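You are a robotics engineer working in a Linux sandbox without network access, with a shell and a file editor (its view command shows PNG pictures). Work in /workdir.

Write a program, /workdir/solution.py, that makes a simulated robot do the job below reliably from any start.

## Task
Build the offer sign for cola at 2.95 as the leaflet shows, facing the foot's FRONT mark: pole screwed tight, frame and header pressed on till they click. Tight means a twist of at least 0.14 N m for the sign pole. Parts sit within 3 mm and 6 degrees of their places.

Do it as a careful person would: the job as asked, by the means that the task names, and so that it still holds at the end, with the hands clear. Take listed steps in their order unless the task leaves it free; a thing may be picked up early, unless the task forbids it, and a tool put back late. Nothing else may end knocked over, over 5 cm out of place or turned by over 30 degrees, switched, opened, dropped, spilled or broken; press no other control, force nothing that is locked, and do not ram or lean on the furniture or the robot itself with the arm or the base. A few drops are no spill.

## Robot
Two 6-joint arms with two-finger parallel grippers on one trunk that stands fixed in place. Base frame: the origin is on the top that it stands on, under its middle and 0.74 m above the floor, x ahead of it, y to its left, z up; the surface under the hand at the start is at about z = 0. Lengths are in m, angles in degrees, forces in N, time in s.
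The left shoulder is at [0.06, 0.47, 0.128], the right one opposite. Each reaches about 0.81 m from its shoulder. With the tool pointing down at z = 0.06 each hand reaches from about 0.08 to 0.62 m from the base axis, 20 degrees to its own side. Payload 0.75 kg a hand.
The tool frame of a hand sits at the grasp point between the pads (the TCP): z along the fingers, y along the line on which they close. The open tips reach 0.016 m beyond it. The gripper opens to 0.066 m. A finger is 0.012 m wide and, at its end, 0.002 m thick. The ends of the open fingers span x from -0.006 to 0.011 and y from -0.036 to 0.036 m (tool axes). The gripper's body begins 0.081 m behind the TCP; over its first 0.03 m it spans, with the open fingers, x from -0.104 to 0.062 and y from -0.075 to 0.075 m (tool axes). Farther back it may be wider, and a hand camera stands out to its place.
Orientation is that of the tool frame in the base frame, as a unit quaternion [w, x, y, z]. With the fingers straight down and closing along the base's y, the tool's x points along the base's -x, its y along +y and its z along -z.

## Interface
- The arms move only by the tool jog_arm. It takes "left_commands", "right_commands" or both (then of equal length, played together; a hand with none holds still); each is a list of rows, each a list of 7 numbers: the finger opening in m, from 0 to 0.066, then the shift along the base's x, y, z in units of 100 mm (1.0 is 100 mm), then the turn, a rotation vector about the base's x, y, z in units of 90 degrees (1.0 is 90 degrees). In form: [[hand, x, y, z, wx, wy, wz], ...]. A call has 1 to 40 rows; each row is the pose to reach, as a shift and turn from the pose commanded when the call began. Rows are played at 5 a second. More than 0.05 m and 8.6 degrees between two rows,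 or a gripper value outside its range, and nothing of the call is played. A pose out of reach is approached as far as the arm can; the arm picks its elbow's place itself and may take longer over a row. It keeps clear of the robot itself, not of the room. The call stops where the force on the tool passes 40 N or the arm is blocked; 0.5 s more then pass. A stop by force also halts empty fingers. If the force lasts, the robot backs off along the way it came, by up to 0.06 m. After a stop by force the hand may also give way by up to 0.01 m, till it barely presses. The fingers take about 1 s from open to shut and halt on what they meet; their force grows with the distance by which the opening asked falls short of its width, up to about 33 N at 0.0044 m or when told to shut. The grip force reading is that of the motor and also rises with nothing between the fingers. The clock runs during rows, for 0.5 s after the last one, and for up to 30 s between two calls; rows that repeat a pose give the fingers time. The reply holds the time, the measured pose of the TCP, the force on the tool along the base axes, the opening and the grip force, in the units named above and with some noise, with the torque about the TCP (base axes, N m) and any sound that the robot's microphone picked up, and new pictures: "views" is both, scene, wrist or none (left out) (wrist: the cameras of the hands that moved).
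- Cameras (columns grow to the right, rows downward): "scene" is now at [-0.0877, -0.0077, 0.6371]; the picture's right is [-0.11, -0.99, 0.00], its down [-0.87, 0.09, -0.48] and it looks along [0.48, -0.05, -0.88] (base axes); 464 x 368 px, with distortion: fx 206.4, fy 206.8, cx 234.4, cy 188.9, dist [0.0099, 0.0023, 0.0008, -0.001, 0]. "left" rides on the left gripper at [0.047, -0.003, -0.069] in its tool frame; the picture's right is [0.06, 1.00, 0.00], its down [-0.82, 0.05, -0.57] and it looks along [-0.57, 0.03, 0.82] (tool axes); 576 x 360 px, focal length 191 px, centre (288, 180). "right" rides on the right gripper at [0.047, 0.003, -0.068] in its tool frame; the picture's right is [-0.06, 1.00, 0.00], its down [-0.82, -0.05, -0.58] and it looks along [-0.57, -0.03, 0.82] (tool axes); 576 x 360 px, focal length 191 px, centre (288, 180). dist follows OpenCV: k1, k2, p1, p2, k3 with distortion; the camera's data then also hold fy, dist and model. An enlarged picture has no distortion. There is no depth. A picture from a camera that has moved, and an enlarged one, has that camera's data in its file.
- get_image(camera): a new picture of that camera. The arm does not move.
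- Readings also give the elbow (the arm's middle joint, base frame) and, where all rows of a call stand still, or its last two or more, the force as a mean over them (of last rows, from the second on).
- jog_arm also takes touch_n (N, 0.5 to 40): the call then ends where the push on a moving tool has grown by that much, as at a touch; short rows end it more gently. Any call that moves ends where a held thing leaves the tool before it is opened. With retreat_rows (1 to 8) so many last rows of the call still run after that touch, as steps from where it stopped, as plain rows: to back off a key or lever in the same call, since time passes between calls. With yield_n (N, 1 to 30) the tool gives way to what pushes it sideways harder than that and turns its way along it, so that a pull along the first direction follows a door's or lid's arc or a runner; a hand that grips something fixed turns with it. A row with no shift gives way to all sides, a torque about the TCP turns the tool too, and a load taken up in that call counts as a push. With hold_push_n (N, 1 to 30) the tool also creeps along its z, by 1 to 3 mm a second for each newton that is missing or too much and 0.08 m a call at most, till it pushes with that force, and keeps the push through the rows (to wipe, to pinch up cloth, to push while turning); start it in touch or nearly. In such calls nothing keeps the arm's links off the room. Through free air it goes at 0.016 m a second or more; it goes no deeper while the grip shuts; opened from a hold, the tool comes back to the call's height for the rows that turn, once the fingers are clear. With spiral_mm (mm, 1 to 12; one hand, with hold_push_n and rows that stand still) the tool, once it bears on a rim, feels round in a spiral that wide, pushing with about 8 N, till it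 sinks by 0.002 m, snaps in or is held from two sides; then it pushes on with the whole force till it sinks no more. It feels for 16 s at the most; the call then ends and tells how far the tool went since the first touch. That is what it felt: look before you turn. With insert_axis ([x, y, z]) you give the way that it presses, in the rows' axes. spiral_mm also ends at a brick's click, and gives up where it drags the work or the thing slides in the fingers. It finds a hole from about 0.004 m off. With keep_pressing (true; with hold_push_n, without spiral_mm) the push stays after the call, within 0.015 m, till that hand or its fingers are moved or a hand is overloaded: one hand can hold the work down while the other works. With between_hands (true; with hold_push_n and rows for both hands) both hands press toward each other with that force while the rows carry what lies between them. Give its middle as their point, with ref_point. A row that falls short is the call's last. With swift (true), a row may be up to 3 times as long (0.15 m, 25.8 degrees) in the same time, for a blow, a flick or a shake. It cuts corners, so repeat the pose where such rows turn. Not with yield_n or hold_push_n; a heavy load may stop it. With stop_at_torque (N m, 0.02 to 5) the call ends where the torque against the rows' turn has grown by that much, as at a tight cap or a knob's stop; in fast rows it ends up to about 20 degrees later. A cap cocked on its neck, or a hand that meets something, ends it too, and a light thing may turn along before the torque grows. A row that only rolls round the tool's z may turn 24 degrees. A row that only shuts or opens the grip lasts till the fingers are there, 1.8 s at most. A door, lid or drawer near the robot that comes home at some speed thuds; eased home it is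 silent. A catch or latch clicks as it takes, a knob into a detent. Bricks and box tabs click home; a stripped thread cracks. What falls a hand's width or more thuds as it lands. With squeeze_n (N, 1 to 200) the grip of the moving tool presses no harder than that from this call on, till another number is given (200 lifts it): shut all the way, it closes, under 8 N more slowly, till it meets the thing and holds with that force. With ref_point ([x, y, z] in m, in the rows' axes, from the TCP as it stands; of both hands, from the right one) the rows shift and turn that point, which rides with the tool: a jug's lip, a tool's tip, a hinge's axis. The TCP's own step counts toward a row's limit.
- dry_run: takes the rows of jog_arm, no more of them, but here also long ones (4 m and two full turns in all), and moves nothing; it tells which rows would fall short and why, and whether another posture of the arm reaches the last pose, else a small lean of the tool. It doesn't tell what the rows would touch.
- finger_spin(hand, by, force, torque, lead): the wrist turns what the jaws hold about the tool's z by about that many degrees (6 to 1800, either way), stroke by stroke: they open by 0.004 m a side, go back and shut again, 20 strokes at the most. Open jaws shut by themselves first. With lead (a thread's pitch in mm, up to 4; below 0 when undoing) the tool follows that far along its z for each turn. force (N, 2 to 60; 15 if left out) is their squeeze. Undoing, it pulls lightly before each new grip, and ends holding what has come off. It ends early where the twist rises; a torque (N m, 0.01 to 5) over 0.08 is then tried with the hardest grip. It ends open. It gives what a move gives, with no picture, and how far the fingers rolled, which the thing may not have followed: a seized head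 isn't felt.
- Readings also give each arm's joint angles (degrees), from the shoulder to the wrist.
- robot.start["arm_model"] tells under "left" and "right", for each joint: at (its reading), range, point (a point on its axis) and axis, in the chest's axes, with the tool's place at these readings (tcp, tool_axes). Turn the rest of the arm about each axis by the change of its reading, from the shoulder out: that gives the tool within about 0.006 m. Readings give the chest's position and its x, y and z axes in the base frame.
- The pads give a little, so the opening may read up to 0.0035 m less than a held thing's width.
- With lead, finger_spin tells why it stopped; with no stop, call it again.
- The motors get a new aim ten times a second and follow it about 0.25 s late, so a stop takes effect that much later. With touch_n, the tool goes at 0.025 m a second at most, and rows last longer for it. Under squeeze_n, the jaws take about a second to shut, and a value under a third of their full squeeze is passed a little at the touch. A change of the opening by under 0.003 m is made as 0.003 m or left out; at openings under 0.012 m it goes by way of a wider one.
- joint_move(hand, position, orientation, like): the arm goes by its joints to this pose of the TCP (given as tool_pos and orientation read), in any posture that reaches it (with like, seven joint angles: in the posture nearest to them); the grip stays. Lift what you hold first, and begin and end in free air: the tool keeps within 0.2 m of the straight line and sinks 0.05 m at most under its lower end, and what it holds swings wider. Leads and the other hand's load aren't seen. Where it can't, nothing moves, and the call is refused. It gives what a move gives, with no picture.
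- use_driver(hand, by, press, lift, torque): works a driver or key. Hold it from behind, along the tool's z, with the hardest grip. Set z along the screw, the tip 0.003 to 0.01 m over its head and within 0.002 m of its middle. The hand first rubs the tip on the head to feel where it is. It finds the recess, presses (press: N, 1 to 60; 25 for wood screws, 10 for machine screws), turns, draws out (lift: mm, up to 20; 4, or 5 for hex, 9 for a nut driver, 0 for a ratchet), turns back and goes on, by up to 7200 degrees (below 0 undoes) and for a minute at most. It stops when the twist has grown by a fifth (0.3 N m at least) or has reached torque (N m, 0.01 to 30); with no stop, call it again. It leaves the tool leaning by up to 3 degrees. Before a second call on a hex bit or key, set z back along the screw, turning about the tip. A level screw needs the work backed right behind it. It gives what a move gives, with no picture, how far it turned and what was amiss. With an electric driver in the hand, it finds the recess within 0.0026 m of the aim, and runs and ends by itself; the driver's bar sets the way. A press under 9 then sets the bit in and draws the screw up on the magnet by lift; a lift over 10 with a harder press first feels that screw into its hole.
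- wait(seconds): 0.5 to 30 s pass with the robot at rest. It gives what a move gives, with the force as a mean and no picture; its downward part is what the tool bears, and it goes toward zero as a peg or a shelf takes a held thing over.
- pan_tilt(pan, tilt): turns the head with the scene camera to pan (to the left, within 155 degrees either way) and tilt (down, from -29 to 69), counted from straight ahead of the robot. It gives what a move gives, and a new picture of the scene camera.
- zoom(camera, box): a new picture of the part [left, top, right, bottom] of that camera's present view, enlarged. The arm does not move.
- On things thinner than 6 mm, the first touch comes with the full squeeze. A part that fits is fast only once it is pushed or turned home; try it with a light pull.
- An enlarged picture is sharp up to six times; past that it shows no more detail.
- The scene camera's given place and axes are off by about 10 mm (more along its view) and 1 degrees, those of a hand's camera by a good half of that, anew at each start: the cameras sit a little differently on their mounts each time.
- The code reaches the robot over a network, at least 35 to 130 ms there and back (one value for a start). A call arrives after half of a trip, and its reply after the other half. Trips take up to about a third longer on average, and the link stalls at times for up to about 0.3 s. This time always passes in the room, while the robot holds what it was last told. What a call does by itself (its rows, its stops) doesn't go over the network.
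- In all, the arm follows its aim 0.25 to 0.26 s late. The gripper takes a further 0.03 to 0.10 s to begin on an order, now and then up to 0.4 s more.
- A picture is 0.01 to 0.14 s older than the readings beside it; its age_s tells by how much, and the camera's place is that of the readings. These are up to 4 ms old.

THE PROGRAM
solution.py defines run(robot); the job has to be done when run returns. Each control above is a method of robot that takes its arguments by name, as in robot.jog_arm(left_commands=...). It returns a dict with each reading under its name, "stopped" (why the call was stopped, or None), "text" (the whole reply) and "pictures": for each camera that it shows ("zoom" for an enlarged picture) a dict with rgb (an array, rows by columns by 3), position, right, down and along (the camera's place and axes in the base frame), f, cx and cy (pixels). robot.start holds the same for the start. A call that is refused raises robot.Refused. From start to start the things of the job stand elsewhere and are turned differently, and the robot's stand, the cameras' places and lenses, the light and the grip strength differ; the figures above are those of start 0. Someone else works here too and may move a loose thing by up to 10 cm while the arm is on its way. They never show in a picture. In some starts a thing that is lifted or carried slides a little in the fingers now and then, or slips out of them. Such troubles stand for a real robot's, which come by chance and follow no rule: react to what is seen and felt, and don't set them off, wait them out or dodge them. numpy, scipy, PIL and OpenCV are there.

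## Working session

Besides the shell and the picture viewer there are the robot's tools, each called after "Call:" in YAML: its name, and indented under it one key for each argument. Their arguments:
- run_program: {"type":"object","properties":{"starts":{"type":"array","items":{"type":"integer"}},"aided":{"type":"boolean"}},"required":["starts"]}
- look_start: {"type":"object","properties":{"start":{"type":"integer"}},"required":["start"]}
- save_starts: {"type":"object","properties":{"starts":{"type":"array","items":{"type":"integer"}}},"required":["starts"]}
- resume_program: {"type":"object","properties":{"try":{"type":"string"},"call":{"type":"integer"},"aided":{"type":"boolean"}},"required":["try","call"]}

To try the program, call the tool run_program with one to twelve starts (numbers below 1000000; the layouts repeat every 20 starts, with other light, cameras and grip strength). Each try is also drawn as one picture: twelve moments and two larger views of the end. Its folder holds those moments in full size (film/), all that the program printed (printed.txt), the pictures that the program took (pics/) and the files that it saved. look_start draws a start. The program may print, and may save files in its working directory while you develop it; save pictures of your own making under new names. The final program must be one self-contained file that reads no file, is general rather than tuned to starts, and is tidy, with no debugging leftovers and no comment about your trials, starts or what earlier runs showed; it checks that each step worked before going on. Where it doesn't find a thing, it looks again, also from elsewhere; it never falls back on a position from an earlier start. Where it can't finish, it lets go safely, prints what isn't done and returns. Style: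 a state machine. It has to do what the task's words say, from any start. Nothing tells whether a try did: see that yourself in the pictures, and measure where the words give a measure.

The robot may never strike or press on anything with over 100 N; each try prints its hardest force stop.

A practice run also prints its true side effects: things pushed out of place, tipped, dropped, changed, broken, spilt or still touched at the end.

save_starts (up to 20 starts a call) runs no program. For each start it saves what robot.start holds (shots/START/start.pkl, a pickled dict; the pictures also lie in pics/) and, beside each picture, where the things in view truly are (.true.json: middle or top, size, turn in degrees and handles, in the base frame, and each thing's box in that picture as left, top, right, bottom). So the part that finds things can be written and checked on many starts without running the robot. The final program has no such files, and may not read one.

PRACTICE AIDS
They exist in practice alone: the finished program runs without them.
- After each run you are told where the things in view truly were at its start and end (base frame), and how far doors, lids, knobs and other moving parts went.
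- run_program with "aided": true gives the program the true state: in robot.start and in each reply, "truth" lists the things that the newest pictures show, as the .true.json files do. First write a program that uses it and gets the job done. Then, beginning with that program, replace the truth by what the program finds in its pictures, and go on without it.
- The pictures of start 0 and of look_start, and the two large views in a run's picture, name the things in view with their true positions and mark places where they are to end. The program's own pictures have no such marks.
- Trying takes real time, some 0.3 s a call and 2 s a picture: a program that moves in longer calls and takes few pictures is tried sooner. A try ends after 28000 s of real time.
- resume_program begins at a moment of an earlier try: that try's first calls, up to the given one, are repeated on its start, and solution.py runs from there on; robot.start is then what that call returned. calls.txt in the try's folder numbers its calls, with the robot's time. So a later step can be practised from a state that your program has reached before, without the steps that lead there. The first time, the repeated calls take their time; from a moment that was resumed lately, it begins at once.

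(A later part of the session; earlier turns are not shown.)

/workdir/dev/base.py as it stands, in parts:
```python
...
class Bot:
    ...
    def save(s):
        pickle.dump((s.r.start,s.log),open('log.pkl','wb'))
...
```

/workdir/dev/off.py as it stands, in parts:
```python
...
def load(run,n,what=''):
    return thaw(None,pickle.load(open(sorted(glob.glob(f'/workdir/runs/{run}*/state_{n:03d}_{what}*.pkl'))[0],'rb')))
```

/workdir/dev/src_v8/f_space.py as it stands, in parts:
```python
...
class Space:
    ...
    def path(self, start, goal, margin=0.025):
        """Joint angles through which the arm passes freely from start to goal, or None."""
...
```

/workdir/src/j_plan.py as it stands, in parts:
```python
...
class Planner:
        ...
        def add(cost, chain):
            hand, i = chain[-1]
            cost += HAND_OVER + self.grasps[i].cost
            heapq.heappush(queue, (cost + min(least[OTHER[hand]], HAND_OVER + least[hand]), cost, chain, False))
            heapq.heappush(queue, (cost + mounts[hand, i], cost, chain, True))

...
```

View /workdir/runs/040_start103/chg_823.png

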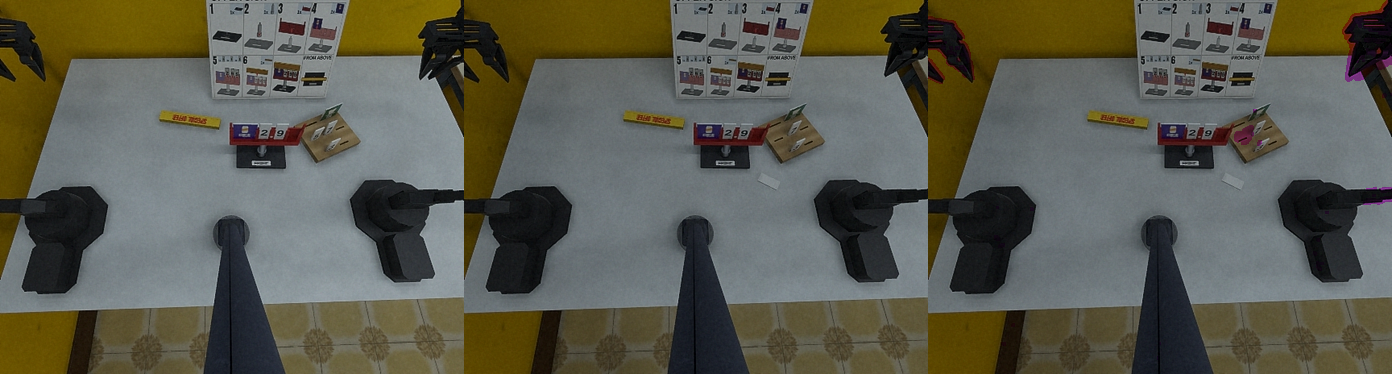

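```bash
cd /workdir && cat dev/dbg.py | head -150; ls runs/040_start103/*.pkl | head -30; ls runs/*/chg_*.pkl | wc -l
```

```text
# ---- development harness
import pickle, time, base64, zlib, io
from PIL import Image
np.set_printoptions(precision=1, suppress=True, linewidth=200)
SHOW = np.array([1e3] * 3 + [1 / DEG] * 3)
LOG = []; TRUTH = {}; OFFSET = [0]; CELL = []
def N(): return len(LOG) + OFFSET[0]
def draw(view, shape, T):
    im = (255 * (view.rgb / 255.) ** 0.7).astype(np.uint8).copy()
    im[view.mask == 0] = im[view.mask == 0] * 0.7
    pts, uv, depth, n, l, kind = view.outline(shape, T, 1.5 * MM)
    for (u, v), k in zip(uv, kind):
        cv2.circle(im, (int(u * 16), int(v * 16)), 10, [(0, 255, 255), (0, 0, 255), (0, 255, 0), (255, 0, 255)][k], -1, cv2.LINE_AA, 4)
    return im
_locate = locate; LAST = []; USED = []
def locate(views, shape, E, cov):
    fit = _locate(views, shape, E, cov); LAST.append([views, shape, E, cov, fit]); del LAST[:-10]; return fit
_learn = World.learn
def learn(self, name, J, cov, fit, b): USED.append(fit); return _learn(self, name, J, cov, fit, b)
World.learn = learn
_absorb = Cell.absorb
def absorb(self, camera, name, views, least):
    LAST.clear(); USED.clear(); r = _absorb(self, camera, name, views, least); slid = [l[4] for l in LAST].index(USED[0]) if USED else 0
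    views, shape, E, cov, fit = LAST[slid]; e = offset(fit.T, E); n = N()
    print(f'    #{n} {camera} sees {name}: q {fit.quality:.2f} off', e * SHOW, 'chi %.0f' % (e @ np.linalg.solve(cov, e)), ('SLID%d from q %.2f' % (slid, LAST[0][4].quality) if slid else '') if r else 'REJECTED')
    Image.fromarray(np.hstack([draw(v, shape, fit.T) for v in views])).save(f'fit_{n:03d}_{camera}_{name.replace(" ", "_")}.jpg', quality=85)
    key = {id(s): k for k, s in SHAPES.items()}
    pickle.dump((camera, name, [(v.rgb, v.f, v.centre, v.T, v.mask) for v in views], [(key.get(id(s)), U) for s, U in views[0].blockers], E, cov, fit.T), open(f'fit_{n:03d}_{name}.pkl', 'wb'))
    return r
Cell.absorb = absorb
_adopt = Survey.adopt
def adopt(self, camera, name, options, least, former):
    if options:
        b = max(options, key=score); T = b.found; c = SHAPES[name].corners.mean(0)
        o = [p.score for p in options if np.linalg.norm(apply(p.found, c) - apply(T, c)) > .015]
        f = [p.score for p in options if np.linalg.norm(apply(p.found, c) - apply(T, c)) <= .015 and (p.found[:3, 2] @ T[:3, 2] < .9 if name == 'pole' else np.abs(offset(p.found, T)[3:]).max() > .35)]
        print(f'    #{N()} examined {name} by {camera}: best {b.score:.2f} flipped {max(f, default=0):.2f} elsewhere {max(o, default=0):.2f} on {b.parent} mid', apply(T, c) * 1e3, 'z', T[:3, 2], 'y', T[:3, 1], 'cpu %.0f' % time.process_time())
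        if name in self.fallen:
            views = list({id(p.view): p.view for p in options}.values())
            Image.fromarray(np.hstack([draw(v, SHAPES[name], max((p for p in options if p.view is v), key=score).found) for v in views])).save(f'rum_{N():03d}_{camera}_{name}.jpg', quality=85)
            pickle.dump([(v.rgb, v.f, v.centre, v.T, v.mask) for v in views], open(f'rum_{N():03d}_{name}.pkl', 'wb'))
    return _adopt(self, camera, name, options, least, former)
Survey.adopt = adopt
_changes = Changes.__init__
def changes(self, view, before, corners):
    _changes(self, view, before, corners); im = view.rgb.copy(); im[self.map > 0] = im[self.map > 0] * [1, .4, 1]
    Image.fromarray(np.hstack([before['rgb'], view.rgb, im])).save(f'chg_{N():03d}.png')
    pickle.dump(((view.rgb, view.f, view.centre, view.T, view.mask), before, corners), open(f'chg_{N():03d}.pkl', 'wb'))
    print(f'    #{N()} changes at', *[np.r_[m[:2], r] * 1e3 for m, r in self.spots()])
Changes.__init__ = changes
_reads = Cell.reads
def reads(self, camera, name):
    T = self.world.place(name); r = _reads(self, camera, name)
    print(f'    #{N()} {camera} reads {name}: {r} turned', (offset(self.world.place(name), T) * SHOW)[3:]); return r
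Cell.reads = reads
_call = Cell.call
def _logged(self, control, **k):
    r = _call(self, control, **k); LOG.append(control)
    for t in r.get('truth', []): TRUTH[t['name']] = t
    extra = [l for l in r['text'].split('\n') if not l.startswith(('t:', 'left_', 'right_', 'chest', 'head', 'left joints', 'right joints')) and 'times; it has' not in l]
    extra = [l for l in extra if l != 'taken' and l != r['stopped'] and not l.startswith('stops so far')]
    if extra or r['stopped']: print(f'    #{N()} {control} t={r.get("t")} stopped={r["stopped"]} | ' + ' | '.join(extra)[:300])
    return r
Cell.call = _logged
_arrive = Cell.arrive
def arrive(self, hand, T, way, tol, point=np.eye(4)):
    errs = []; go = self.go
    def g(*a):
        go(*a); errs.append(offset(inv(T @ point) @ self.world.place(hand) @ point, np.eye(4)) * SHOW)
    self.go = g
    try: _arrive(self, hand, T, way, tol, point)
    finally: del self.go
    print(f'    #{N()} arrive {hand}:', *[e[:3] for e in errs[:-1]], errs[-1])
Cell.arrive = arrive
_push = Cell.push
def push(self, hand, T, force):
    r = _push(self, hand, T, force)
    print(f'    #{N()} push {force[2]:.0f}: off', offset(self.world.place(hand), T) * SHOW, 'F', self.readings[hand + '_force']); return r
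Cell.push = push
_grip = Cell.grip
def grip(self, hand, opening, **k):
    r = _grip(self, hand, opening, **k)
    if opening == 0: print(f'    #{N()} {hand} shut on {r * 1e3:.1f} force', self.readings[hand + '_finger_force'])
    return r
Cell.grip = grip
_roll = Cell.roll
def roll(self, hand, angle, step, **k):
    q = self.world.joints[hand][5]; r = _roll(self, hand, angle, step, **k)
    if k: print(f'    #{N()} rolled {(self.world.joints[hand][5] - q) / DEG:.0f} torque', self.readings[hand + '_torque'], 'width', self.width(hand))
    return r
Cell.roll = roll
_is_at = Cell.is_at
def is_at(self, hand, T, tol, point=np.eye(4)):
    import sys
    r = _is_at(self, hand, T, tol, point)
    if sys._getframe(1).f_code.co_name in ('line_up', 'take_hold'): print('      there?', r, offset(inv(T @ point) @ self.world.place(hand) @ point, np.eye(4)) * SHOW)
    return r
Cell.is_at = is_at
_watch = Job.watch
def watch(self):
    _watch(self); w = self.world
    if self.part == 'header' or self.part == 'cola': print('      frame on foot', offset(w.relative('frame'), SEATS['frame'].T) * SHOW)
    print(f'    #{N()} MISPLACED', self.misplacement(w.place(self.seat.parent) @ self.step.T) * SHOW, 'in hand' if w.carried(self.step.hand) else '', offset(w.relative(self.part), w.things[self.part].reference) * SHOW)
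Job.watch = watch
def freeze(job):
    c, w = job.cell, job.world
    d = {k: v for k, v in c.__dict__.items() if k not in ('robot', 'world', 'grasp', 'lens', 'readings')}
    d['readings'] = {k: v for k, v in c.readings.items() if k.startswith(('left', 'right', 't')) and k != 'truth'}
    step = job.step and (job.step.state, job.step.hand, tuple(job.step.grasp), job.step.T)
    return dict(cell=d, lens={k: v | {'rgb': v['rgb'].shape} for k, v in c.lens.items()}, grasp={k: tuple(g) for k, g in c.grasp.items()},
                world={k: v for k, v in w.__dict__.items() if k != 'things'}, things={n: (t.parent, t.reference, t.index) for n, t in w.things.items() if n in SHAPES},
                job={k: v for k, v in job.__dict__.items() if k not in ('cell', 'world', 'finder', 'step', 'setbacks')}, step=step, calls=N(), finder=(job.finder.fallen, job.finder.slots), before=job.finder.before, tried=job.finder.tried)
def thaw(robot, st):
    job = Job.__new__(Job); c = job.cell = Cell.__new__(Cell); w = job.world = c.world = World(); c.robot = robot
    c.__dict__.update(st['cell']); w.__dict__.update(st['world']); job.__dict__.update(st['job']); job.setbacks = [Trouble('resumed')] * (st['state'] == 'recover'); job.__dict__.setdefault('amiss', False); c.__dict__.setdefault('drag', {h: np.zeros(6) for h in HANDS}); job.finder = Survey(c)
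    c.lens = {k: v | {'rgb': np.full(v['rgb'], 128)} for k, v in st['lens'].items()}; c.grasp = {k: Grasp(*g) for k, g in st['grasp'].items()}
    w.things = {n: Thing(SHAPES[n], *t) for n, t in st['things'].items()}
    job.__dict__.setdefault('unread', False); job.__dict__.setdefault('choices', 0); job.finder.tried = st.get('tried', []); job.finder.fallen, job.finder.slots = st.get('finder', ({}, {n: w.things[n].reference if n in w.things and w.things[n].parent == 'holder' else at(*{'cola': (-40, 55), 'two': (52, 0), 'nine': (30, -55), 'five': (-52, 0)}.get(n, (0, 0)), 10) for n in TILES}))
    job.finder.before = st.get('before')
    s = st['step']; job.step = s and Step(s[0], s[1], Grasp(*s[2]), s[3]); OFFSET[0] = st['calls']
    return job
def _wrap(name):
    f = getattr(Job, name)
    def g(self):
        tag = self.todo[0] if self.todo else ''
        if name != 'choose':
            s = self.step; more = ''
            if name in ('pick', 'drag', 'hand_over', 'mount'): more = f'{s.hand} pad {apply(s.grasp.T, [.002, 0, .008]) * 1e3} z {s.grasp.T[:3, 2]} x {s.grasp.T[:3, 0]} open {s.grasp.opening * 1e3:.0f}'
            print(f'== {name} {tag} #{N()} t={self.cell.readings["t"]} cpu={time.process_time():.0f}', more)
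        pickle.dump(freeze(self) | dict(state=name), open(f'state_{N():03d}_{name}_{tag}.pkl', 'wb'))
        if (name, tag) == STOP: return 'done'
        try: return f(self)
        except Exception as e:
            if not isinstance(e, Trouble):
                import traceback; print('Error', traceback.format_exc()[-900:])
            raise
    setattr(Job, name, g)
for _n in ('survey', 'choose', 'pick', 'drag', 'hand_over', 'mount', 'press', 'screw', 'check', 'recover', 'give_up', 'finish'): _wrap(_n)
STOP = None; BLOB = None
def run(robot):
    if BLOB:
        st = pickle.loads(zlib.decompress(base64.b64decode(BLOB))); thaw(robot, st).run(st['state'])
    else: Job(robot).run()
runs/040_start103/chg_823.pkl
runs/040_start103/chg_863.pkl
runs/040_start103/chg_903.pkl
runs/040_start103/chg_943.pkl
runs/040_start103/chg_983.pkl
runs/040_start103/fit_1004_foot.pkl
runs/040_start103/fit_1004_header.pkl
runs/040_start103/fit_1004_holder.pkl
runs/040_start103/fit_1008_foot.pkl
runs/040_start103/fit_1008_header.pkl
runs/040_start103/fit_1008_holder.pkl
runs/040_start103/fit_1012_foot.pkl
runs/040_start103/fit_1012_header.pkl
runs/040_start103/fit_1012_holder.pkl
runs/040_start103/fit_1016_foot.pkl
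runs/040_start103/fit_1016_header.pkl
runs/040_start103/fit_1016_holder.pkl
runs/040_start103/fit_1020_foot.pkl
runs/040_start103/fit_1020_header.pkl
runs/040_start103/fit_1020_holder.pkl
runs/040_start103/fit_808_five.pkl
runs/040_start103/fit_808_foot.pkl
runs/040_start103/fit_808_header.pkl
runs/040_start103/fit_808_holder.pkl
runs/040_start103/fit_824_foot.pkl
runs/040_start103/fit_824_header.pkl
runs/040_start103/fit_824_holder.pkl
runs/040_start103/fit_825_foot.pkl
runs/040_start103/fit_825_header.pkl
runs/040_start103/fit_825_holder.pkl
90
```

```bash
cd /workdir && cat src/a_geom.py src/c_vision.py
```

```text
import functools
import heapq
import itertools
import operator
from collections import namedtuple

import cv2
import numpy as np
from scipy.spatial import ConvexHull
from scipy.spatial.transform import Rotation

MM = 0.001
DEG = np.pi / 180
HANDS = ("left", "right")
OTHER = {"left": "right", "right": "left"}
DOWN = np.diag([-1.0, 1.0, -1.0])
X, Y, Z = np.eye(3)
RANDOM = np.random.default_rng(0)


# ---------------------------------------------------------------- geometry

def unit(v):
    v = np.asarray(v, float)
    return v / np.maximum(np.linalg.norm(v, axis=-1, keepdims=True), 1e-12)


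def rot(v):
    return Rotation.from_rotvec(v).as_matrix()


def rotvec(R):
    return Rotation.from_matrix(R).as_rotvec()


def turn(axis, angle):
    """Rotation matrices about one coordinate axis; angle in radians, one or many."""
    c, s = np.cos(angle), np.sin(angle)
    i, j = (axis + 1) % 3, (axis + 2) % 3
    R = np.zeros(np.shape(angle) + (3, 3))
    R[..., axis, axis] = 1
    R[..., i, i], R[..., j, j], R[..., j, i], R[..., i, j] = c, c, s, -s
    return R


def rx(degrees):
    return turn(0, degrees * DEG)


def ry(degrees):
    return turn(1, degrees * DEG)


def rz(degrees):
    return turn(2, degrees * DEG)


def pose(p=(0, 0, 0), R=np.eye(3)):
    T = np.eye(4)
    T[:3, :3], T[:3, 3] = R, p
    return T


def at(x=0, y=0, z=0, R=np.eye(3)):
    """A pose given in millimetres."""
    return pose(np.array([x, y, z]) * MM, R)


def inv(T):
    return pose(-T[:3, :3].T @ T[:3, 3], T[:3, :3].T)


def apply(T, points):
    """Points carried by one pose, or by each of many."""
    return np.asarray(points) @ np.swapaxes(T[..., :3, :3], -1, -2) + (T[:3, 3] if T.ndim == 2 else T[:, None, :3, 3])


def offset(T, origin):
    """Shift and rotation vector, in the parent's axes, that take origin to T."""
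    return np.r_[T[:3, 3] - origin[:3, 3], rotvec(T[:3, :3] @ origin[:3, :3].T)]


def moved(T, step):
    return pose(T[:3, 3] + step[:3], rot(step[3:]) @ T[:3, :3])


def yaw_of(T):
    return np.arctan2(T[1, 0], T[0, 0]) / DEG


def spread(x, y, z, wx, wy, wz):
    """Standard deviations of a pose, given in millimetres and degrees."""
    return np.array([x * MM, y * MM, z * MM, wx * DEG, wy * DEG, wz * DEG])


# ---------------------------------------------------------------- fitting models to pictures

def read_camera(picture):
    U, _, Vt = np.linalg.svd(np.array([picture["right"], picture["down"], picture["along"]], float).T)
    return pose(picture["position"], U @ Vt)


class View:
    """A picture without distortion, with its camera's pose and the things that block its sight."""

    def __init__(self, picture, T, blockers=()):
        self.rgb, self.T, self.blockers = picture["rgb"], T, blockers
        self.f, self.centre = picture["f"], np.array([picture["cx"], picture["cy"]]) - 0.5
        self.image = cv2.GaussianBlur(self.rgb.astype(np.float32), (0, 0), 0.7)
        self.mask = np.zeros(self.rgb.shape[:2], np.uint8)
        self.mask[4:-4, 4:-4] = 1
        self.novelty, self.depths, self.faint = np.ones(self.mask.shape, np.float32), None, 5

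    def project(self, points):
        Q = (points - self.T[:3, 3]) @ self.T[:3, :3]
        return Q[..., :2] / np.maximum(Q[..., 2:], 1e-3) * self.f + self.centre, Q[..., 2]

    def pixels(self, uv):
        """Rows and columns, kept within the picture."""
        return tuple(np.clip(uv[..., 1 - i], 0, self.mask.shape[i] - 1).astype(int) for i in (0, 1))

    def rays(self, uv):
        return np.c_[(uv - self.centre) / self.f, np.ones(len(uv))] @ self.T[:3, :3].T

    def ground(self, uv, height):
        """Where the rays through these pixels meet a level plane."""
        rays = self.rays(uv)
        return self.T[:3, 3] + rays * (height - self.T[2, 3]) / np.minimum(rays[:, 2:], -0.05)

    def sees(self, points):
        """Which of these points lie in the picture and behind no other thing."""
        uv, depth = self.project(points)
        seen = (depth > 0.02) & (self.mask[self.pixels(uv)] > 0)
        for other, T in self.blockers:
            seen[seen] = other.first_hit(apply(inv(T), self.T[:3, 3]), apply(inv(T), points[seen])) > 0.995
        return seen

    def shades(self, design, points):
        """The picture's brightness at these points, blurred to the fineness of a print."""
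        uv, depth = self.project(points)
        green = cv2.GaussianBlur(self.image[..., 1], (0, 0), 0.3 * design.cell * self.f / max(np.median(depth), 0.05))
        return cv2.remap(green, uv.astype(np.float32), None, cv2.INTER_LINEAR, borderMode=cv2.BORDER_REPLICATE)

    def likeness(self, design, poses, cells=slice(None)):
        """How well (-1 to 1) the picture shows a print, or some of its cells, for each of many poses of its part."""
        values, ink = self.shades(design, apply(np.array(poses), design.points[cells])), design.ink[cells]
        values -= values.mean(1, keepdims=True)
        return values @ unit(ink.mean() - ink) / np.sqrt((values ** 2).sum(1) + 16 * len(ink))

    def prints(self, shape, T):
        """The shape's prints that show, each with its visible cells."""
        facing = [design for design in shape.prints if unit(apply(inv(T), self.T[:3, 3]) - design.points.mean(0)) @ design.normal > 0.25]
        shown = [(design, self.sees(apply(T, design.points))) for design in facing]
        return [(design, cells) for design, cells in shown if cells.mean() > 0.6]

    def credit(self, shape, poses):
        """What the prints that show at the first of these poses speak for each of them, or against it."""
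        return sum(((0.5 if design.exact else 0.3) * (self.likeness(design, poses, cells) - 0.35)
                    for design, cells in self.prints(shape, poses[0])), np.zeros(len(poses)))

    def derivative(self, T, points, normal):
        """How many pixels the points of a part move along these normals as its pose changes."""
        uv, depth = self.project(apply(T, points))
        gradient = np.c_[normal, -(normal * (uv - self.centre)).sum(1) / self.f] * (self.f / depth[:, None]) @ self.T[:3, :3].T
        return np.c_[gradient, np.cross(points @ T[:3, :3].T, gradient)]

    def cover(self, points):
        """Leaves out the part of the picture that these points enclose."""
        hull = cv2.convexHull(np.clip(self.project(points)[0], -1e4, 1e4).astype(np.int32))
        cv2.fillConvexPoly(self.mask, hull, 0)

    def trace(self, T, points, along, out):
        """Edge points at one pose or many: their pixel, depth, outward normal and foreshortening."""
        uv, depth = self.project(apply(T, points))
        tangent, outward = (self.project(apply(T, points + d * 1e-4))[0] - uv for d in (along, out))
        length = np.linalg.norm(tangent, axis=-1) * np.maximum(depth, 1e-3) / (1e-4 * self.f)
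        normal = unit(tangent[..., ::-1] * [-1, 1])
        return uv, depth, normal * np.sign((normal * outward).sum(-1))[..., None], np.minimum(length, 1)

    def outline(self, shape, T, step):
        """The shape's visible edge points: place, pixel, depth, outward normal, foreshortening, kind."""
        points, along, out, kind = shape.edges(apply(inv(T), self.T[:3, 3]), step)
        uv, depth, normal, length = self.trace(T, points, along, out)
        seen = (length > 0.1) & self.sees(apply(T, points))
        return [a[seen] for a in (points, uv, depth, normal, length, kind)]

    def explain(self):
        """Maps the depth of the blocking things and makes their edges count for less, and faint ones elsewhere for more."""
        grid = np.mgrid[:self.mask.shape[0]:3, :self.mask.shape[1]:3]
        eye, far = self.T[:3, 3], self.T[:3, 3] + self.rays(grid[::-1].reshape(2, -1).T + 1)
        hits = np.min([shape.first_hit(apply(inv(T), eye), apply(inv(T), far)) for shape, T in self.blockers], axis=0)
        self.depths, self.faint = self.mask * np.kron(np.minimum(hits, 9).reshape(grid.shape[1:]), np.ones((3, 3)))[:len(self.mask), :len(self.mask.T)], 1.5
        for shape, T in self.blockers:
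            _, uv, depth, *_ = self.outline(shape, T, 2 * MM)
            for pixel, radius in zip(uv.round().astype(int).tolist(), 1.5 * MM * self.f / depth):
                cv2.circle(self.novelty, pixel, int(radius) + 1, 0.3, -1)
        return self

    def shows(self, uv, depth):
        """A quick form of sees, for a view that is explained."""
        return depth < self.depths[self.pixels(uv)] + 3 * MM

    def edge_maps(self, tint, blur):
        """For each of twelve sectors, how near each pixel is to an edge that faces that way."""
        gy, gx = np.gradient(self.image @ np.float32(DARK if tint is None else tint))
        size, maps = np.hypot(gx, gy) + 1e-6, []
        strength = self.novelty * size ** 2 / (size ** 2 + self.faint ** 2)
        for c, s in turn(2, np.arange(12) * 30 * DEG)[:, :2, 0].tolist():
            cosine = -(gx * c + gy * s) / size
            response = ((np.abs(cosine) if tint is None else cosine) > 0.92) * strength
            maps.append(cv2.GaussianBlur(cv2.dilate(response, np.ones((blur, blur))), (0, 0), blur))
        return np.where(self.mask > 0, maps, 0.15)


def sector(normal):
    return np.round(np.arctan2(normal[..., 1], normal[..., 0]) / (30 * DEG)).astype(int) % 12


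def measure(view, shape, T, reach, step):
    """For each model edge point, how far off the nearest strong edge of the picture lies.

    Rows: the derivative by the pose (6), the distance and the search width in pixels,
    pixels per metre, the edge's strength (0 to 1), its foreshortening and its kind.
    """
    points, uv, depth, normal, length, kind = view.outline(shape, T, step)
    if not len(points):
        return np.zeros((0, 12))
    width = np.maximum(reach * view.f / depth, 1.5)
    half = int(min(2 * width.max() + 6, 60))
    s, profile = np.arange(-half, half + 1), 0
    for aside in (-2, 0, 2):
        grid = (uv[:, None] + s[:, None] * normal[:, None] + aside * normal[:, None, ::-1] * [-1, 1]).astype(np.float32)
        profile = profile + cv2.remap(view.image, grid, None, cv2.INTER_LINEAR, borderMode=cv2.BORDER_REPLICATE) / 3
    slope = np.gradient(profile, axis=1)
    edge = np.linalg.norm(slope, axis=2) / np.sqrt(3)
    if shape.tint is not None:
        edge[kind == OUTLINE] = np.maximum(-slope[kind == OUTLINE] @ shape.tint, 0)
    edge[kind == MARK] = np.maximum(-slope[kind == MARK].mean(2), 0)
    middle = edge[:, 3:-3]
    peak = np.maximum(middle - np.minimum(edge[:, :-6], edge[:, 6:]), 0) * (middle >= edge[:, 2:-4]) * (middle > edge[:, 4:-2])
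    power = peak ** 2 / (peak ** 2 + (1.5 if shape.tint is None else 3) ** 2)
    row, best = np.arange(len(peak)), (power * peak ** 0.25 * np.exp(-0.5 * (s[3:-3] / width[:, None]) ** 2)).argmax(1)
    a, b, c = (edge[row, best + i] for i in (2, 3, 4))
    distance = s[best + 3] + np.clip(0.5 * (a - c) / np.minimum(a - 2 * b + c, -1e-6), -0.5, 0.5)
    strength = power[row, best] * view.novelty[view.pixels(uv + distance[:, None] * normal)]
    return np.c_[view.derivative(T, points, normal), distance, width, view.f / depth, strength, length, kind]


def measure_print(view, design, cells, T):
    """Rows like those of edges: for each cell of a print, how far off the picture has its shade."""
    points, ink = apply(T, design.points[cells]), design.ink[cells]
    scale = view.f / view.project(points)[1]
    here, right, left, down, up = view.shades(design, points + np.array([0 * X, X, -X, Y, -Y])[:, None] @ view.T[:3, :3].T / scale[:, None])
    slope = np.c_[right - left, down - up] / 2
    size, one = np.linalg.norm(slope, axis=1) + 1e-6, np.ones(len(ink))
    distance = (np.polyval(np.polyfit(ink, here, 1), ink) - here) / size
    strength = max(view.likeness(design, [T], cells)[0], 0) ** 2 * size ** 2 / (size ** 2 + np.mean(size ** 2))
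    return np.c_[view.derivative(T, design.points[cells], unit(slope)), distance, design.cell * scale / 2, scale, strength, one, CREASE * one]


class Fit:
    """A shape's pose fitted to pictures under a prior, with its information and its quality."""

    def __init__(self, views, shape, T, expected, prior, reaches, step):
        self.T, self.quality, self.information = T, 0.0, np.zeros((6, 6))
        for reach in reaches:
            rows = np.vstack([measure(view, shape, self.T, reach, step) for view in views]
                             + [measure_print(views[0], design, cells, self.T) for design, cells in views[0].prints(shape, self.T) if design.exact])
            J, (distance, width, scale, strength, length, kind) = rows[:, :6], rows[:, 6:].T
            main = (kind >= OUTLINE) | (shape.tint is None)
            if length[main].sum() < 6:
                self.quality = 0.0
                return
            weight = strength * length * np.where(main, 0.5, 0.15) / (1 + (0.3 * width) ** 2 + (0.2 * MM * scale) ** 2)
            pull, x = prior @ offset(self.T, expected), np.zeros(6)
            for softness in (1.2, 1.2, 0.6, 0.6, 0.6, 0.6, 0.6):
                w = weight / (1 + ((distance - J @ x) / (softness * width)) ** 2) ** 2
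                self.information = J.T @ (J * w[:, None])
                x = np.linalg.solve(self.information + prior, J.T @ (w * distance) - pull)
            self.T = moved(self.T, x)
            match = strength / (1 + ((distance - J @ x) / (0.6 * width)) ** 4)
            self.quality = np.average(match[main], weights=length[main])
        self.quality += views[0].credit(shape, [self.T])[0]


def guesses(view, shape, T, covariance, step, count=3000, keep=6):
    """Of many poses drawn round T, those whose outline and prints agree best with the picture."""
    points, uv, _, normal, _, kind = view.outline(shape, T, step)
    points, uv, normal, kind = (a[(kind >= OUTLINE) | (shape.tint is None)] for a in (points, uv, normal, np.maximum(kind, OUTLINE)))
    if len(points) < 6:
        return [T]
    steps = np.vstack([np.zeros(6), RANDOM.multivariate_normal(np.zeros(6), covariance, count)])
    poses = np.tile(T, (len(steps), 1, 1))
    poses[:, :3, :3], poses[:, :3, 3] = rot(steps[:, 3:]) @ T[:3, :3], T[:3, 3] + steps[:, :3]
    pixels = view.project(apply(poses, points))[0]
    blur, total = int(np.clip(np.median(np.linalg.norm(pixels - uv, axis=2)) / 8, 1, 6)), view.credit(shape, poses)
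    for k in np.unique(kind):
        maps = view.edge_maps(shape.tint if k == OUTLINE else -np.array(DARK), blur)
        total += maps[(sector(normal[kind == k]), *view.pixels(pixels[:, kind == k]))].sum(1) / len(kind)
    return [T, *poses[np.argsort(-total)[:keep]]]


def locate(views, shape, expected, covariance):
    """Finds a shape near its expected pose; the first view shows the most of it."""
    step = 2 * MM if shape.size > 0.1 else MM
    prior = np.linalg.inv(covariance)

    def merit(fit):
        return fit.quality - 0.004 * offset(fit.T, expected) @ prior @ offset(fit.T, expected)

    starts = guesses(views[0], shape, expected, covariance, 2 * step)
    rough = [Fit(views[:1], shape, T, expected, prior, np.array(reaches) * MM, 2 * step)
             for poses, reaches in ((starts[:3], (4, 3, 2, 1, 0.5)), (starts, (1.5, 1, 0.5))) for T in poses]
    return max((Fit(views, shape, fit.T, expected, prior, np.array([0.7, 0.5, 0.3]) * MM, step)
                for fit in sorted(rough, key=merit)[-2:]), key=merit)
```

```bash
cd /workdir && export OMP_NUM_THREADS=1 OPENBLAS_NUM_THREADS=1 && cat dev/lib.py dev/off.py | head -80; cat > dev/t_chg.py <<'EOF'
import sys, pickle, glob
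sys.path.insert(0,'dev')
exec(open('dev/lib.py').read())
import numpy as np, cv2
seen=set()
for f in sorted(glob.glob('runs/*/chg_*.pkl')):
    run=f.split('/')[1]
    try:
        (rgb,fo,c,T,mask),before,corners=pickle.load(open(f,'rb'))
    except Exception as e:
        print(f,e); continue
    a=cv2.GaussianBlur(rgb.astype(np.float32),(0,0),0.7); b=cv2.GaussianBlur(before['rgb'].astype(np.float32),(0,0),0.7)
    d=cv2.GaussianBlur(a-b,(0,0),1); m=np.median(d,axis=(0,1)); s=np.linalg.norm(d-m,axis=2)
    if run in seen and '040' not in run: continue
    seen.add(run)
    print(f, rgb.shape, 'level',np.median(a).round(), 'median diff',m.round(1),'size pct',np.percentile(s,[50,75,90,95]).round(1))
    if '040' in run: print('  tile', s[176:186,298:314].round().astype(int)[::2,::2])
EOF
python3 dev/t_chg.py 2>&1 | head -80
```

```text
import glob,pickle,sys,time
for f in sorted(glob.glob('/workdir/src/[a-y]_*.py')): exec(compile(open(f).read(),f,'exec'))
from PIL import Image
np.set_printoptions(precision=3,suppress=True,linewidth=200)
def q2R(q): return Rotation.from_quat([*q[1:],q[0]]).as_matrix()
def sheet(ims,cols=3,out='/workdir/pics/m.png'):
    h=max(i.shape[0] for i in ims);w=max(i.shape[1] for i in ims)
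    W=np.zeros((h*((len(ims)+cols-1)//cols),w*cols,3),np.uint8)
    for k,i in enumerate(ims): W[k//cols*h:k//cols*h+i.shape[0],k%cols*w:k%cols*w+i.shape[1]]=i
    Image.fromarray(W).save(out)
def gam(im,g=0.6): return (255*(im/255.)**g).astype(np.uint8)
SHOW = np.array([1e3] * 3 + [1 / DEG] * 3)
SH=SHAPES
def loadfit(run,n,name=''):
    cam,name,vs,bl,E,cov,T=pickle.load(open(glob.glob(f'/workdir/runs/{run}*/fit_{n:03d}*{name}.pkl')[0],'rb'))
    V=[]
    for rgb,f,c,Tc,mask in vs:
        v=View(dict(rgb=rgb,f=f,cx=c[0]+.5,cy=c[1]+.5),Tc,[(SH[k],U) for k,U in bl if k in SH]);v.mask=mask;V.append(v)
    return V,bl,E,cov,T
def draw(view,items,scale=1,box=None,g=.7):
    im=cv2.resize(gam(view.rgb,g),None,fx=scale,fy=scale,interpolation=cv2.INTER_CUBIC)
    for shape,T in items:
        pts,uv,depth,n,l,kind=view.outline(shape,T,MM)
        for (u,v),k in zip((uv+.5)*scale-.5,kind): cv2.circle(im,(int(u*16),int(v*16)),14,[(0,255,255),(0,0,255),(0,255,0),(255,0,255)][k],-1,cv2.LINE_AA,4)
    return im if box is None else im[box[1]*scale:box[3]*scale,box[0]*scale:box[2]*scale]
"""offline access to saved states"""
exec(open('/workdir/dev/lib.py').read())
_d=open('/workdir/dev/dbg.py').read(); OFFSET=[0]
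exec(_d[_d.index('def thaw'):_d.index('def _wrap')])
def load(run,n,what=''):
    return thaw(None,pickle.load(open(sorted(glob.glob(f'/workdir/runs/{run}*/state_{n:03d}_{what}*.pkl'))[0],'rb')))
runs/036_start112/chg_053.pkl (374, 464, 3) level 142.0 median diff [0. 0. 0.] size pct [1.9 3.  4.7 7.6]
runs/036_start114/chg_039.pkl (374, 464, 3) level 155.0 median diff [0. 0. 0.] size pct [2.  3.2 4.9 7. ]
runs/037_start112/chg_057.pkl (374, 464, 3) level 142.0 median diff [-0. -0. -0.] size pct [1.9 3.1 4.7 7.8]
runs/038_start112/chg_368.pkl (374, 464, 3) level 123.0 median diff [-19.2 -19.5 -19.9] size pct [ 5.6 18.9 22.7 25.4]
runs/039_start101/chg_043.pkl (374, 464, 3) level 166.0 median diff [ 0.  0. -0.] size pct [0.7 1.2 2.2 6.1]
runs/039_start103/chg_042.pkl (374, 464, 3) level 110.0 median diff [-0. -0.  0.] size pct [1.7 2.6 3.8 4.9]
runs/039_start114/chg_039.pkl (374, 464, 3) level 155.0 median diff [0. 0. 0.] size pct [2.  3.2 4.9 7. ]
runs/040_start103/chg_823.pkl (374, 464, 3) level 96.0 median diff [-15.4 -15.4 -14.2] size pct [ 6.8 13.9 16.4 18.6]
  tile [[12 17 14  7  2  5  7  7]
 [16 19 18 16 13  7  5 11]
 [15 17 18 19 15 11  8  5]
 [ 7 10 17 18 15 12 12 12]
 [16 13  7  6 13 15 13 13]]
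runs/040_start103/chg_863.pkl (374, 464, 3) level 96.0 median diff [-15.4 -15.4 -14.2] size pct [ 6.9 13.9 16.5 18.8]
  tile [[12 16 15  7  4  7 10 10]
 [19 19 17 16 12  8  5 12]
 [14 16 17 17 16 14 11  5]
 [10  6 15 19 16 13 14 13]
 [19 17  9  6 11 13 15 15]]
runs/040_start103/chg_903.pkl (374, 464, 3) level 96.0 median diff [-15.4 -15.4 -14.3] size pct [ 6.9 14.  16.6 19. ]
  tile [[12 14 11  6  2  7  8  7]
 [16 16 15 16 14  7  5  9]
 [13 15 16 19 19 13 11  7]
 [10  8 17 19 16 13 14 13]
 [19 14  7  6 12 16 16 15]]
runs/040_start103/chg_943.pkl (374, 464, 3) level 96.0 median diff [-15.4 -15.4 -14.2] size pct [ 6.9 13.9 16.5 18.8]
  tile [[13 16 15  9  2  6  8  8]
 [16 17 17 18 14  7  5 11]
 [11 14 16 18 17 14 11  5]
 [10  6 16 17 16 14 15 12]
 [17 16  8  6 13 15 16 13]]
runs/040_start103/chg_983.pkl (374, 464, 3) level 96.0 median diff [-15.5 -15.4 -14.2] size pct [ 6.9 13.9 16.5 19. ]
  tile [[12 16 15  8  3  4  6  6]
 [14 16 18 19 16 10  4  8]
 [11 16 17 18 17 15 12  6]
 [ 7 10 16 17 14 12 12 12]
 [15 13  9  4 10 11 13 14]]
```

```bash
cd /workdir && export OMP_NUM_THREADS=1 OPENBLAS_NUM_THREADS=1 && cat > dev/t_chg.py <<'EOF'
import sys, pickle, glob
import numpy as np, cv2
from PIL import Image
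ims=[]
for f in sorted(glob.glob('runs/*/chg_*.pkl')):
    run=f.split('/')[1]
    (rgb,fo,c,T,mask),before,corners=pickle.load(open(f,'rb'))
    a=cv2.GaussianBlur(rgb.astype(np.float32),(0,0),0.7); b=cv2.GaussianBlur(before['rgb'].astype(np.float32),(0,0),0.7)
    g=np.median((a+1)/(b+1),axis=(0,1))
    d=cv2.GaussianBlur(a-g*b,(0,0),1); s=np.linalg.norm(d,axis=2)
    print(f[5:], 'lev',np.median(a).round(), 'gain',g.round(3),'pct',np.percentile(s,[50,75,90,95]).round(1))
    if 'chg_823' in f or 'chg_368' in f: ims.append(np.uint8(np.clip(s*12,0,255))); ims.append(np.uint8(s>3*np.median(s)+3)*255)
Image.fromarray(np.hstack(ims)).save('pics/m.png')
EOF
python3 dev/t_chg.py 2>&1 | awk 'NR%3==0'
```

```text
036_start112/chg_1175.pkl lev 143.0 gain [1.    1.    0.999] pct [ 2.   3.3  5.7 14.9]
036_start112/chg_360.pkl lev 143.0 gain [0.999 0.999 0.999] pct [ 1.9  3.2  5.1 11.5]
036_start112/chg_509.pkl lev 143.0 gain [1. 1. 1.] pct [1.9 3.1 4.8 8.1]
036_start112/chg_798.pkl lev 143.0 gain [1. 1. 1.] pct [1.9 3.  4.7 7.3]
036_start114/chg_039.pkl lev 155.0 gain [1.    1.    1.001] pct [2.  3.2 4.9 7. ]
036_start114/chg_214.pkl lev 156.0 gain [1. 1. 1.] pct [2.1 3.3 5.  7.5]
036_start114/chg_489.pkl lev 156.0 gain [1. 1. 1.] pct [2.  3.2 4.6 5.9]
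036_start114/chg_588.pkl lev 156.0 gain [1.    1.    1.001] pct [2.1 3.4 5.4 9.5]
036_start114/chg_691.pkl lev 156.0 gain [1. 1. 1.] pct [2.1 3.3 5.  6.9]
036_start114/chg_849.pkl lev 156.0 gain [1. 1. 1.] pct [2.  3.3 4.9 6.6]
037_start112/chg_057.pkl lev 142.0 gain [1. 1. 1.] pct [1.9 3.1 4.7 7.8]
037_start112/chg_1211.pkl lev 143.0 gain [1. 1. 1.] pct [1.8 2.9 4.2 5.5]
037_start112/chg_387.pkl lev 143.0 gain [1. 1. 1.] pct [1.9 3.  4.7 7.9]
037_start112/chg_485.pkl lev 143.0 gain [1. 1. 1.] pct [1.9 3.1 4.8 8. ]
037_start112/chg_646.pkl lev 143.0 gain [1. 1. 1.] pct [1.8 2.9 4.5 6.8]
037_start112/chg_956.pkl lev 143.0 gain [1. 1. 1.] pct [1.8 2.9 4.3 5.8]
039_start101/chg_043.pkl lev 166.0 gain [1. 1. 1.] pct [0.7 1.2 2.2 6.1]
039_start101/chg_161.pkl lev 166.0 gain [1. 1. 1.] pct [0.7 1.2 2.2 7.6]
039_start101/chg_323.pkl lev 166.0 gain [1. 1. 1.] pct [0.8 1.4 3.  8.8]
039_start103/chg_065.pkl lev 111.0 gain [1.    1.001 1.001] pct [1.7 2.7 4.  5.6]
039_start103/chg_225.pkl lev 111.0 gain [1.    1.    1.001] pct [1.7 2.8 4.3 6.1]
039_start103/chg_601.pkl lev 111.0 gain [1. 1. 1.] pct [1.6 2.6 3.7 4.6]
039_start103/chg_820.pkl lev 111.0 gain [1. 1. 1.] pct [1.7 2.6 3.8 5. ]
039_start103/chg_897.pkl lev 111.0 gain [1. 1. 1.] pct [1.7 2.6 3.9 5. ]
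039_start114/chg_118.pkl lev 155.0 gain [1. 1. 1.] pct [2.1 3.4 5.1 7.3]
039_start114/chg_336.pkl lev 156.0 gain [1. 1. 1.] pct [ 2.1  3.5  5.6 11.4]
039_start114/chg_486.pkl lev 156.0 gain [1. 1. 1.] pct [2.  3.3 4.9 6.7]
039_start114/chg_936.pkl lev 156.0 gain [1. 1. 1.] pct [2.1 3.5 5.4 9. ]
040_start103/chg_863.pkl lev 96.0 gain [0.862 0.861 0.864] pct [2.  3.1 4.5 5.8]
040_start103/chg_983.pkl lev 96.0 gain [0.862 0.861 0.864] pct [2.  3.1 4.5 5.8]
```

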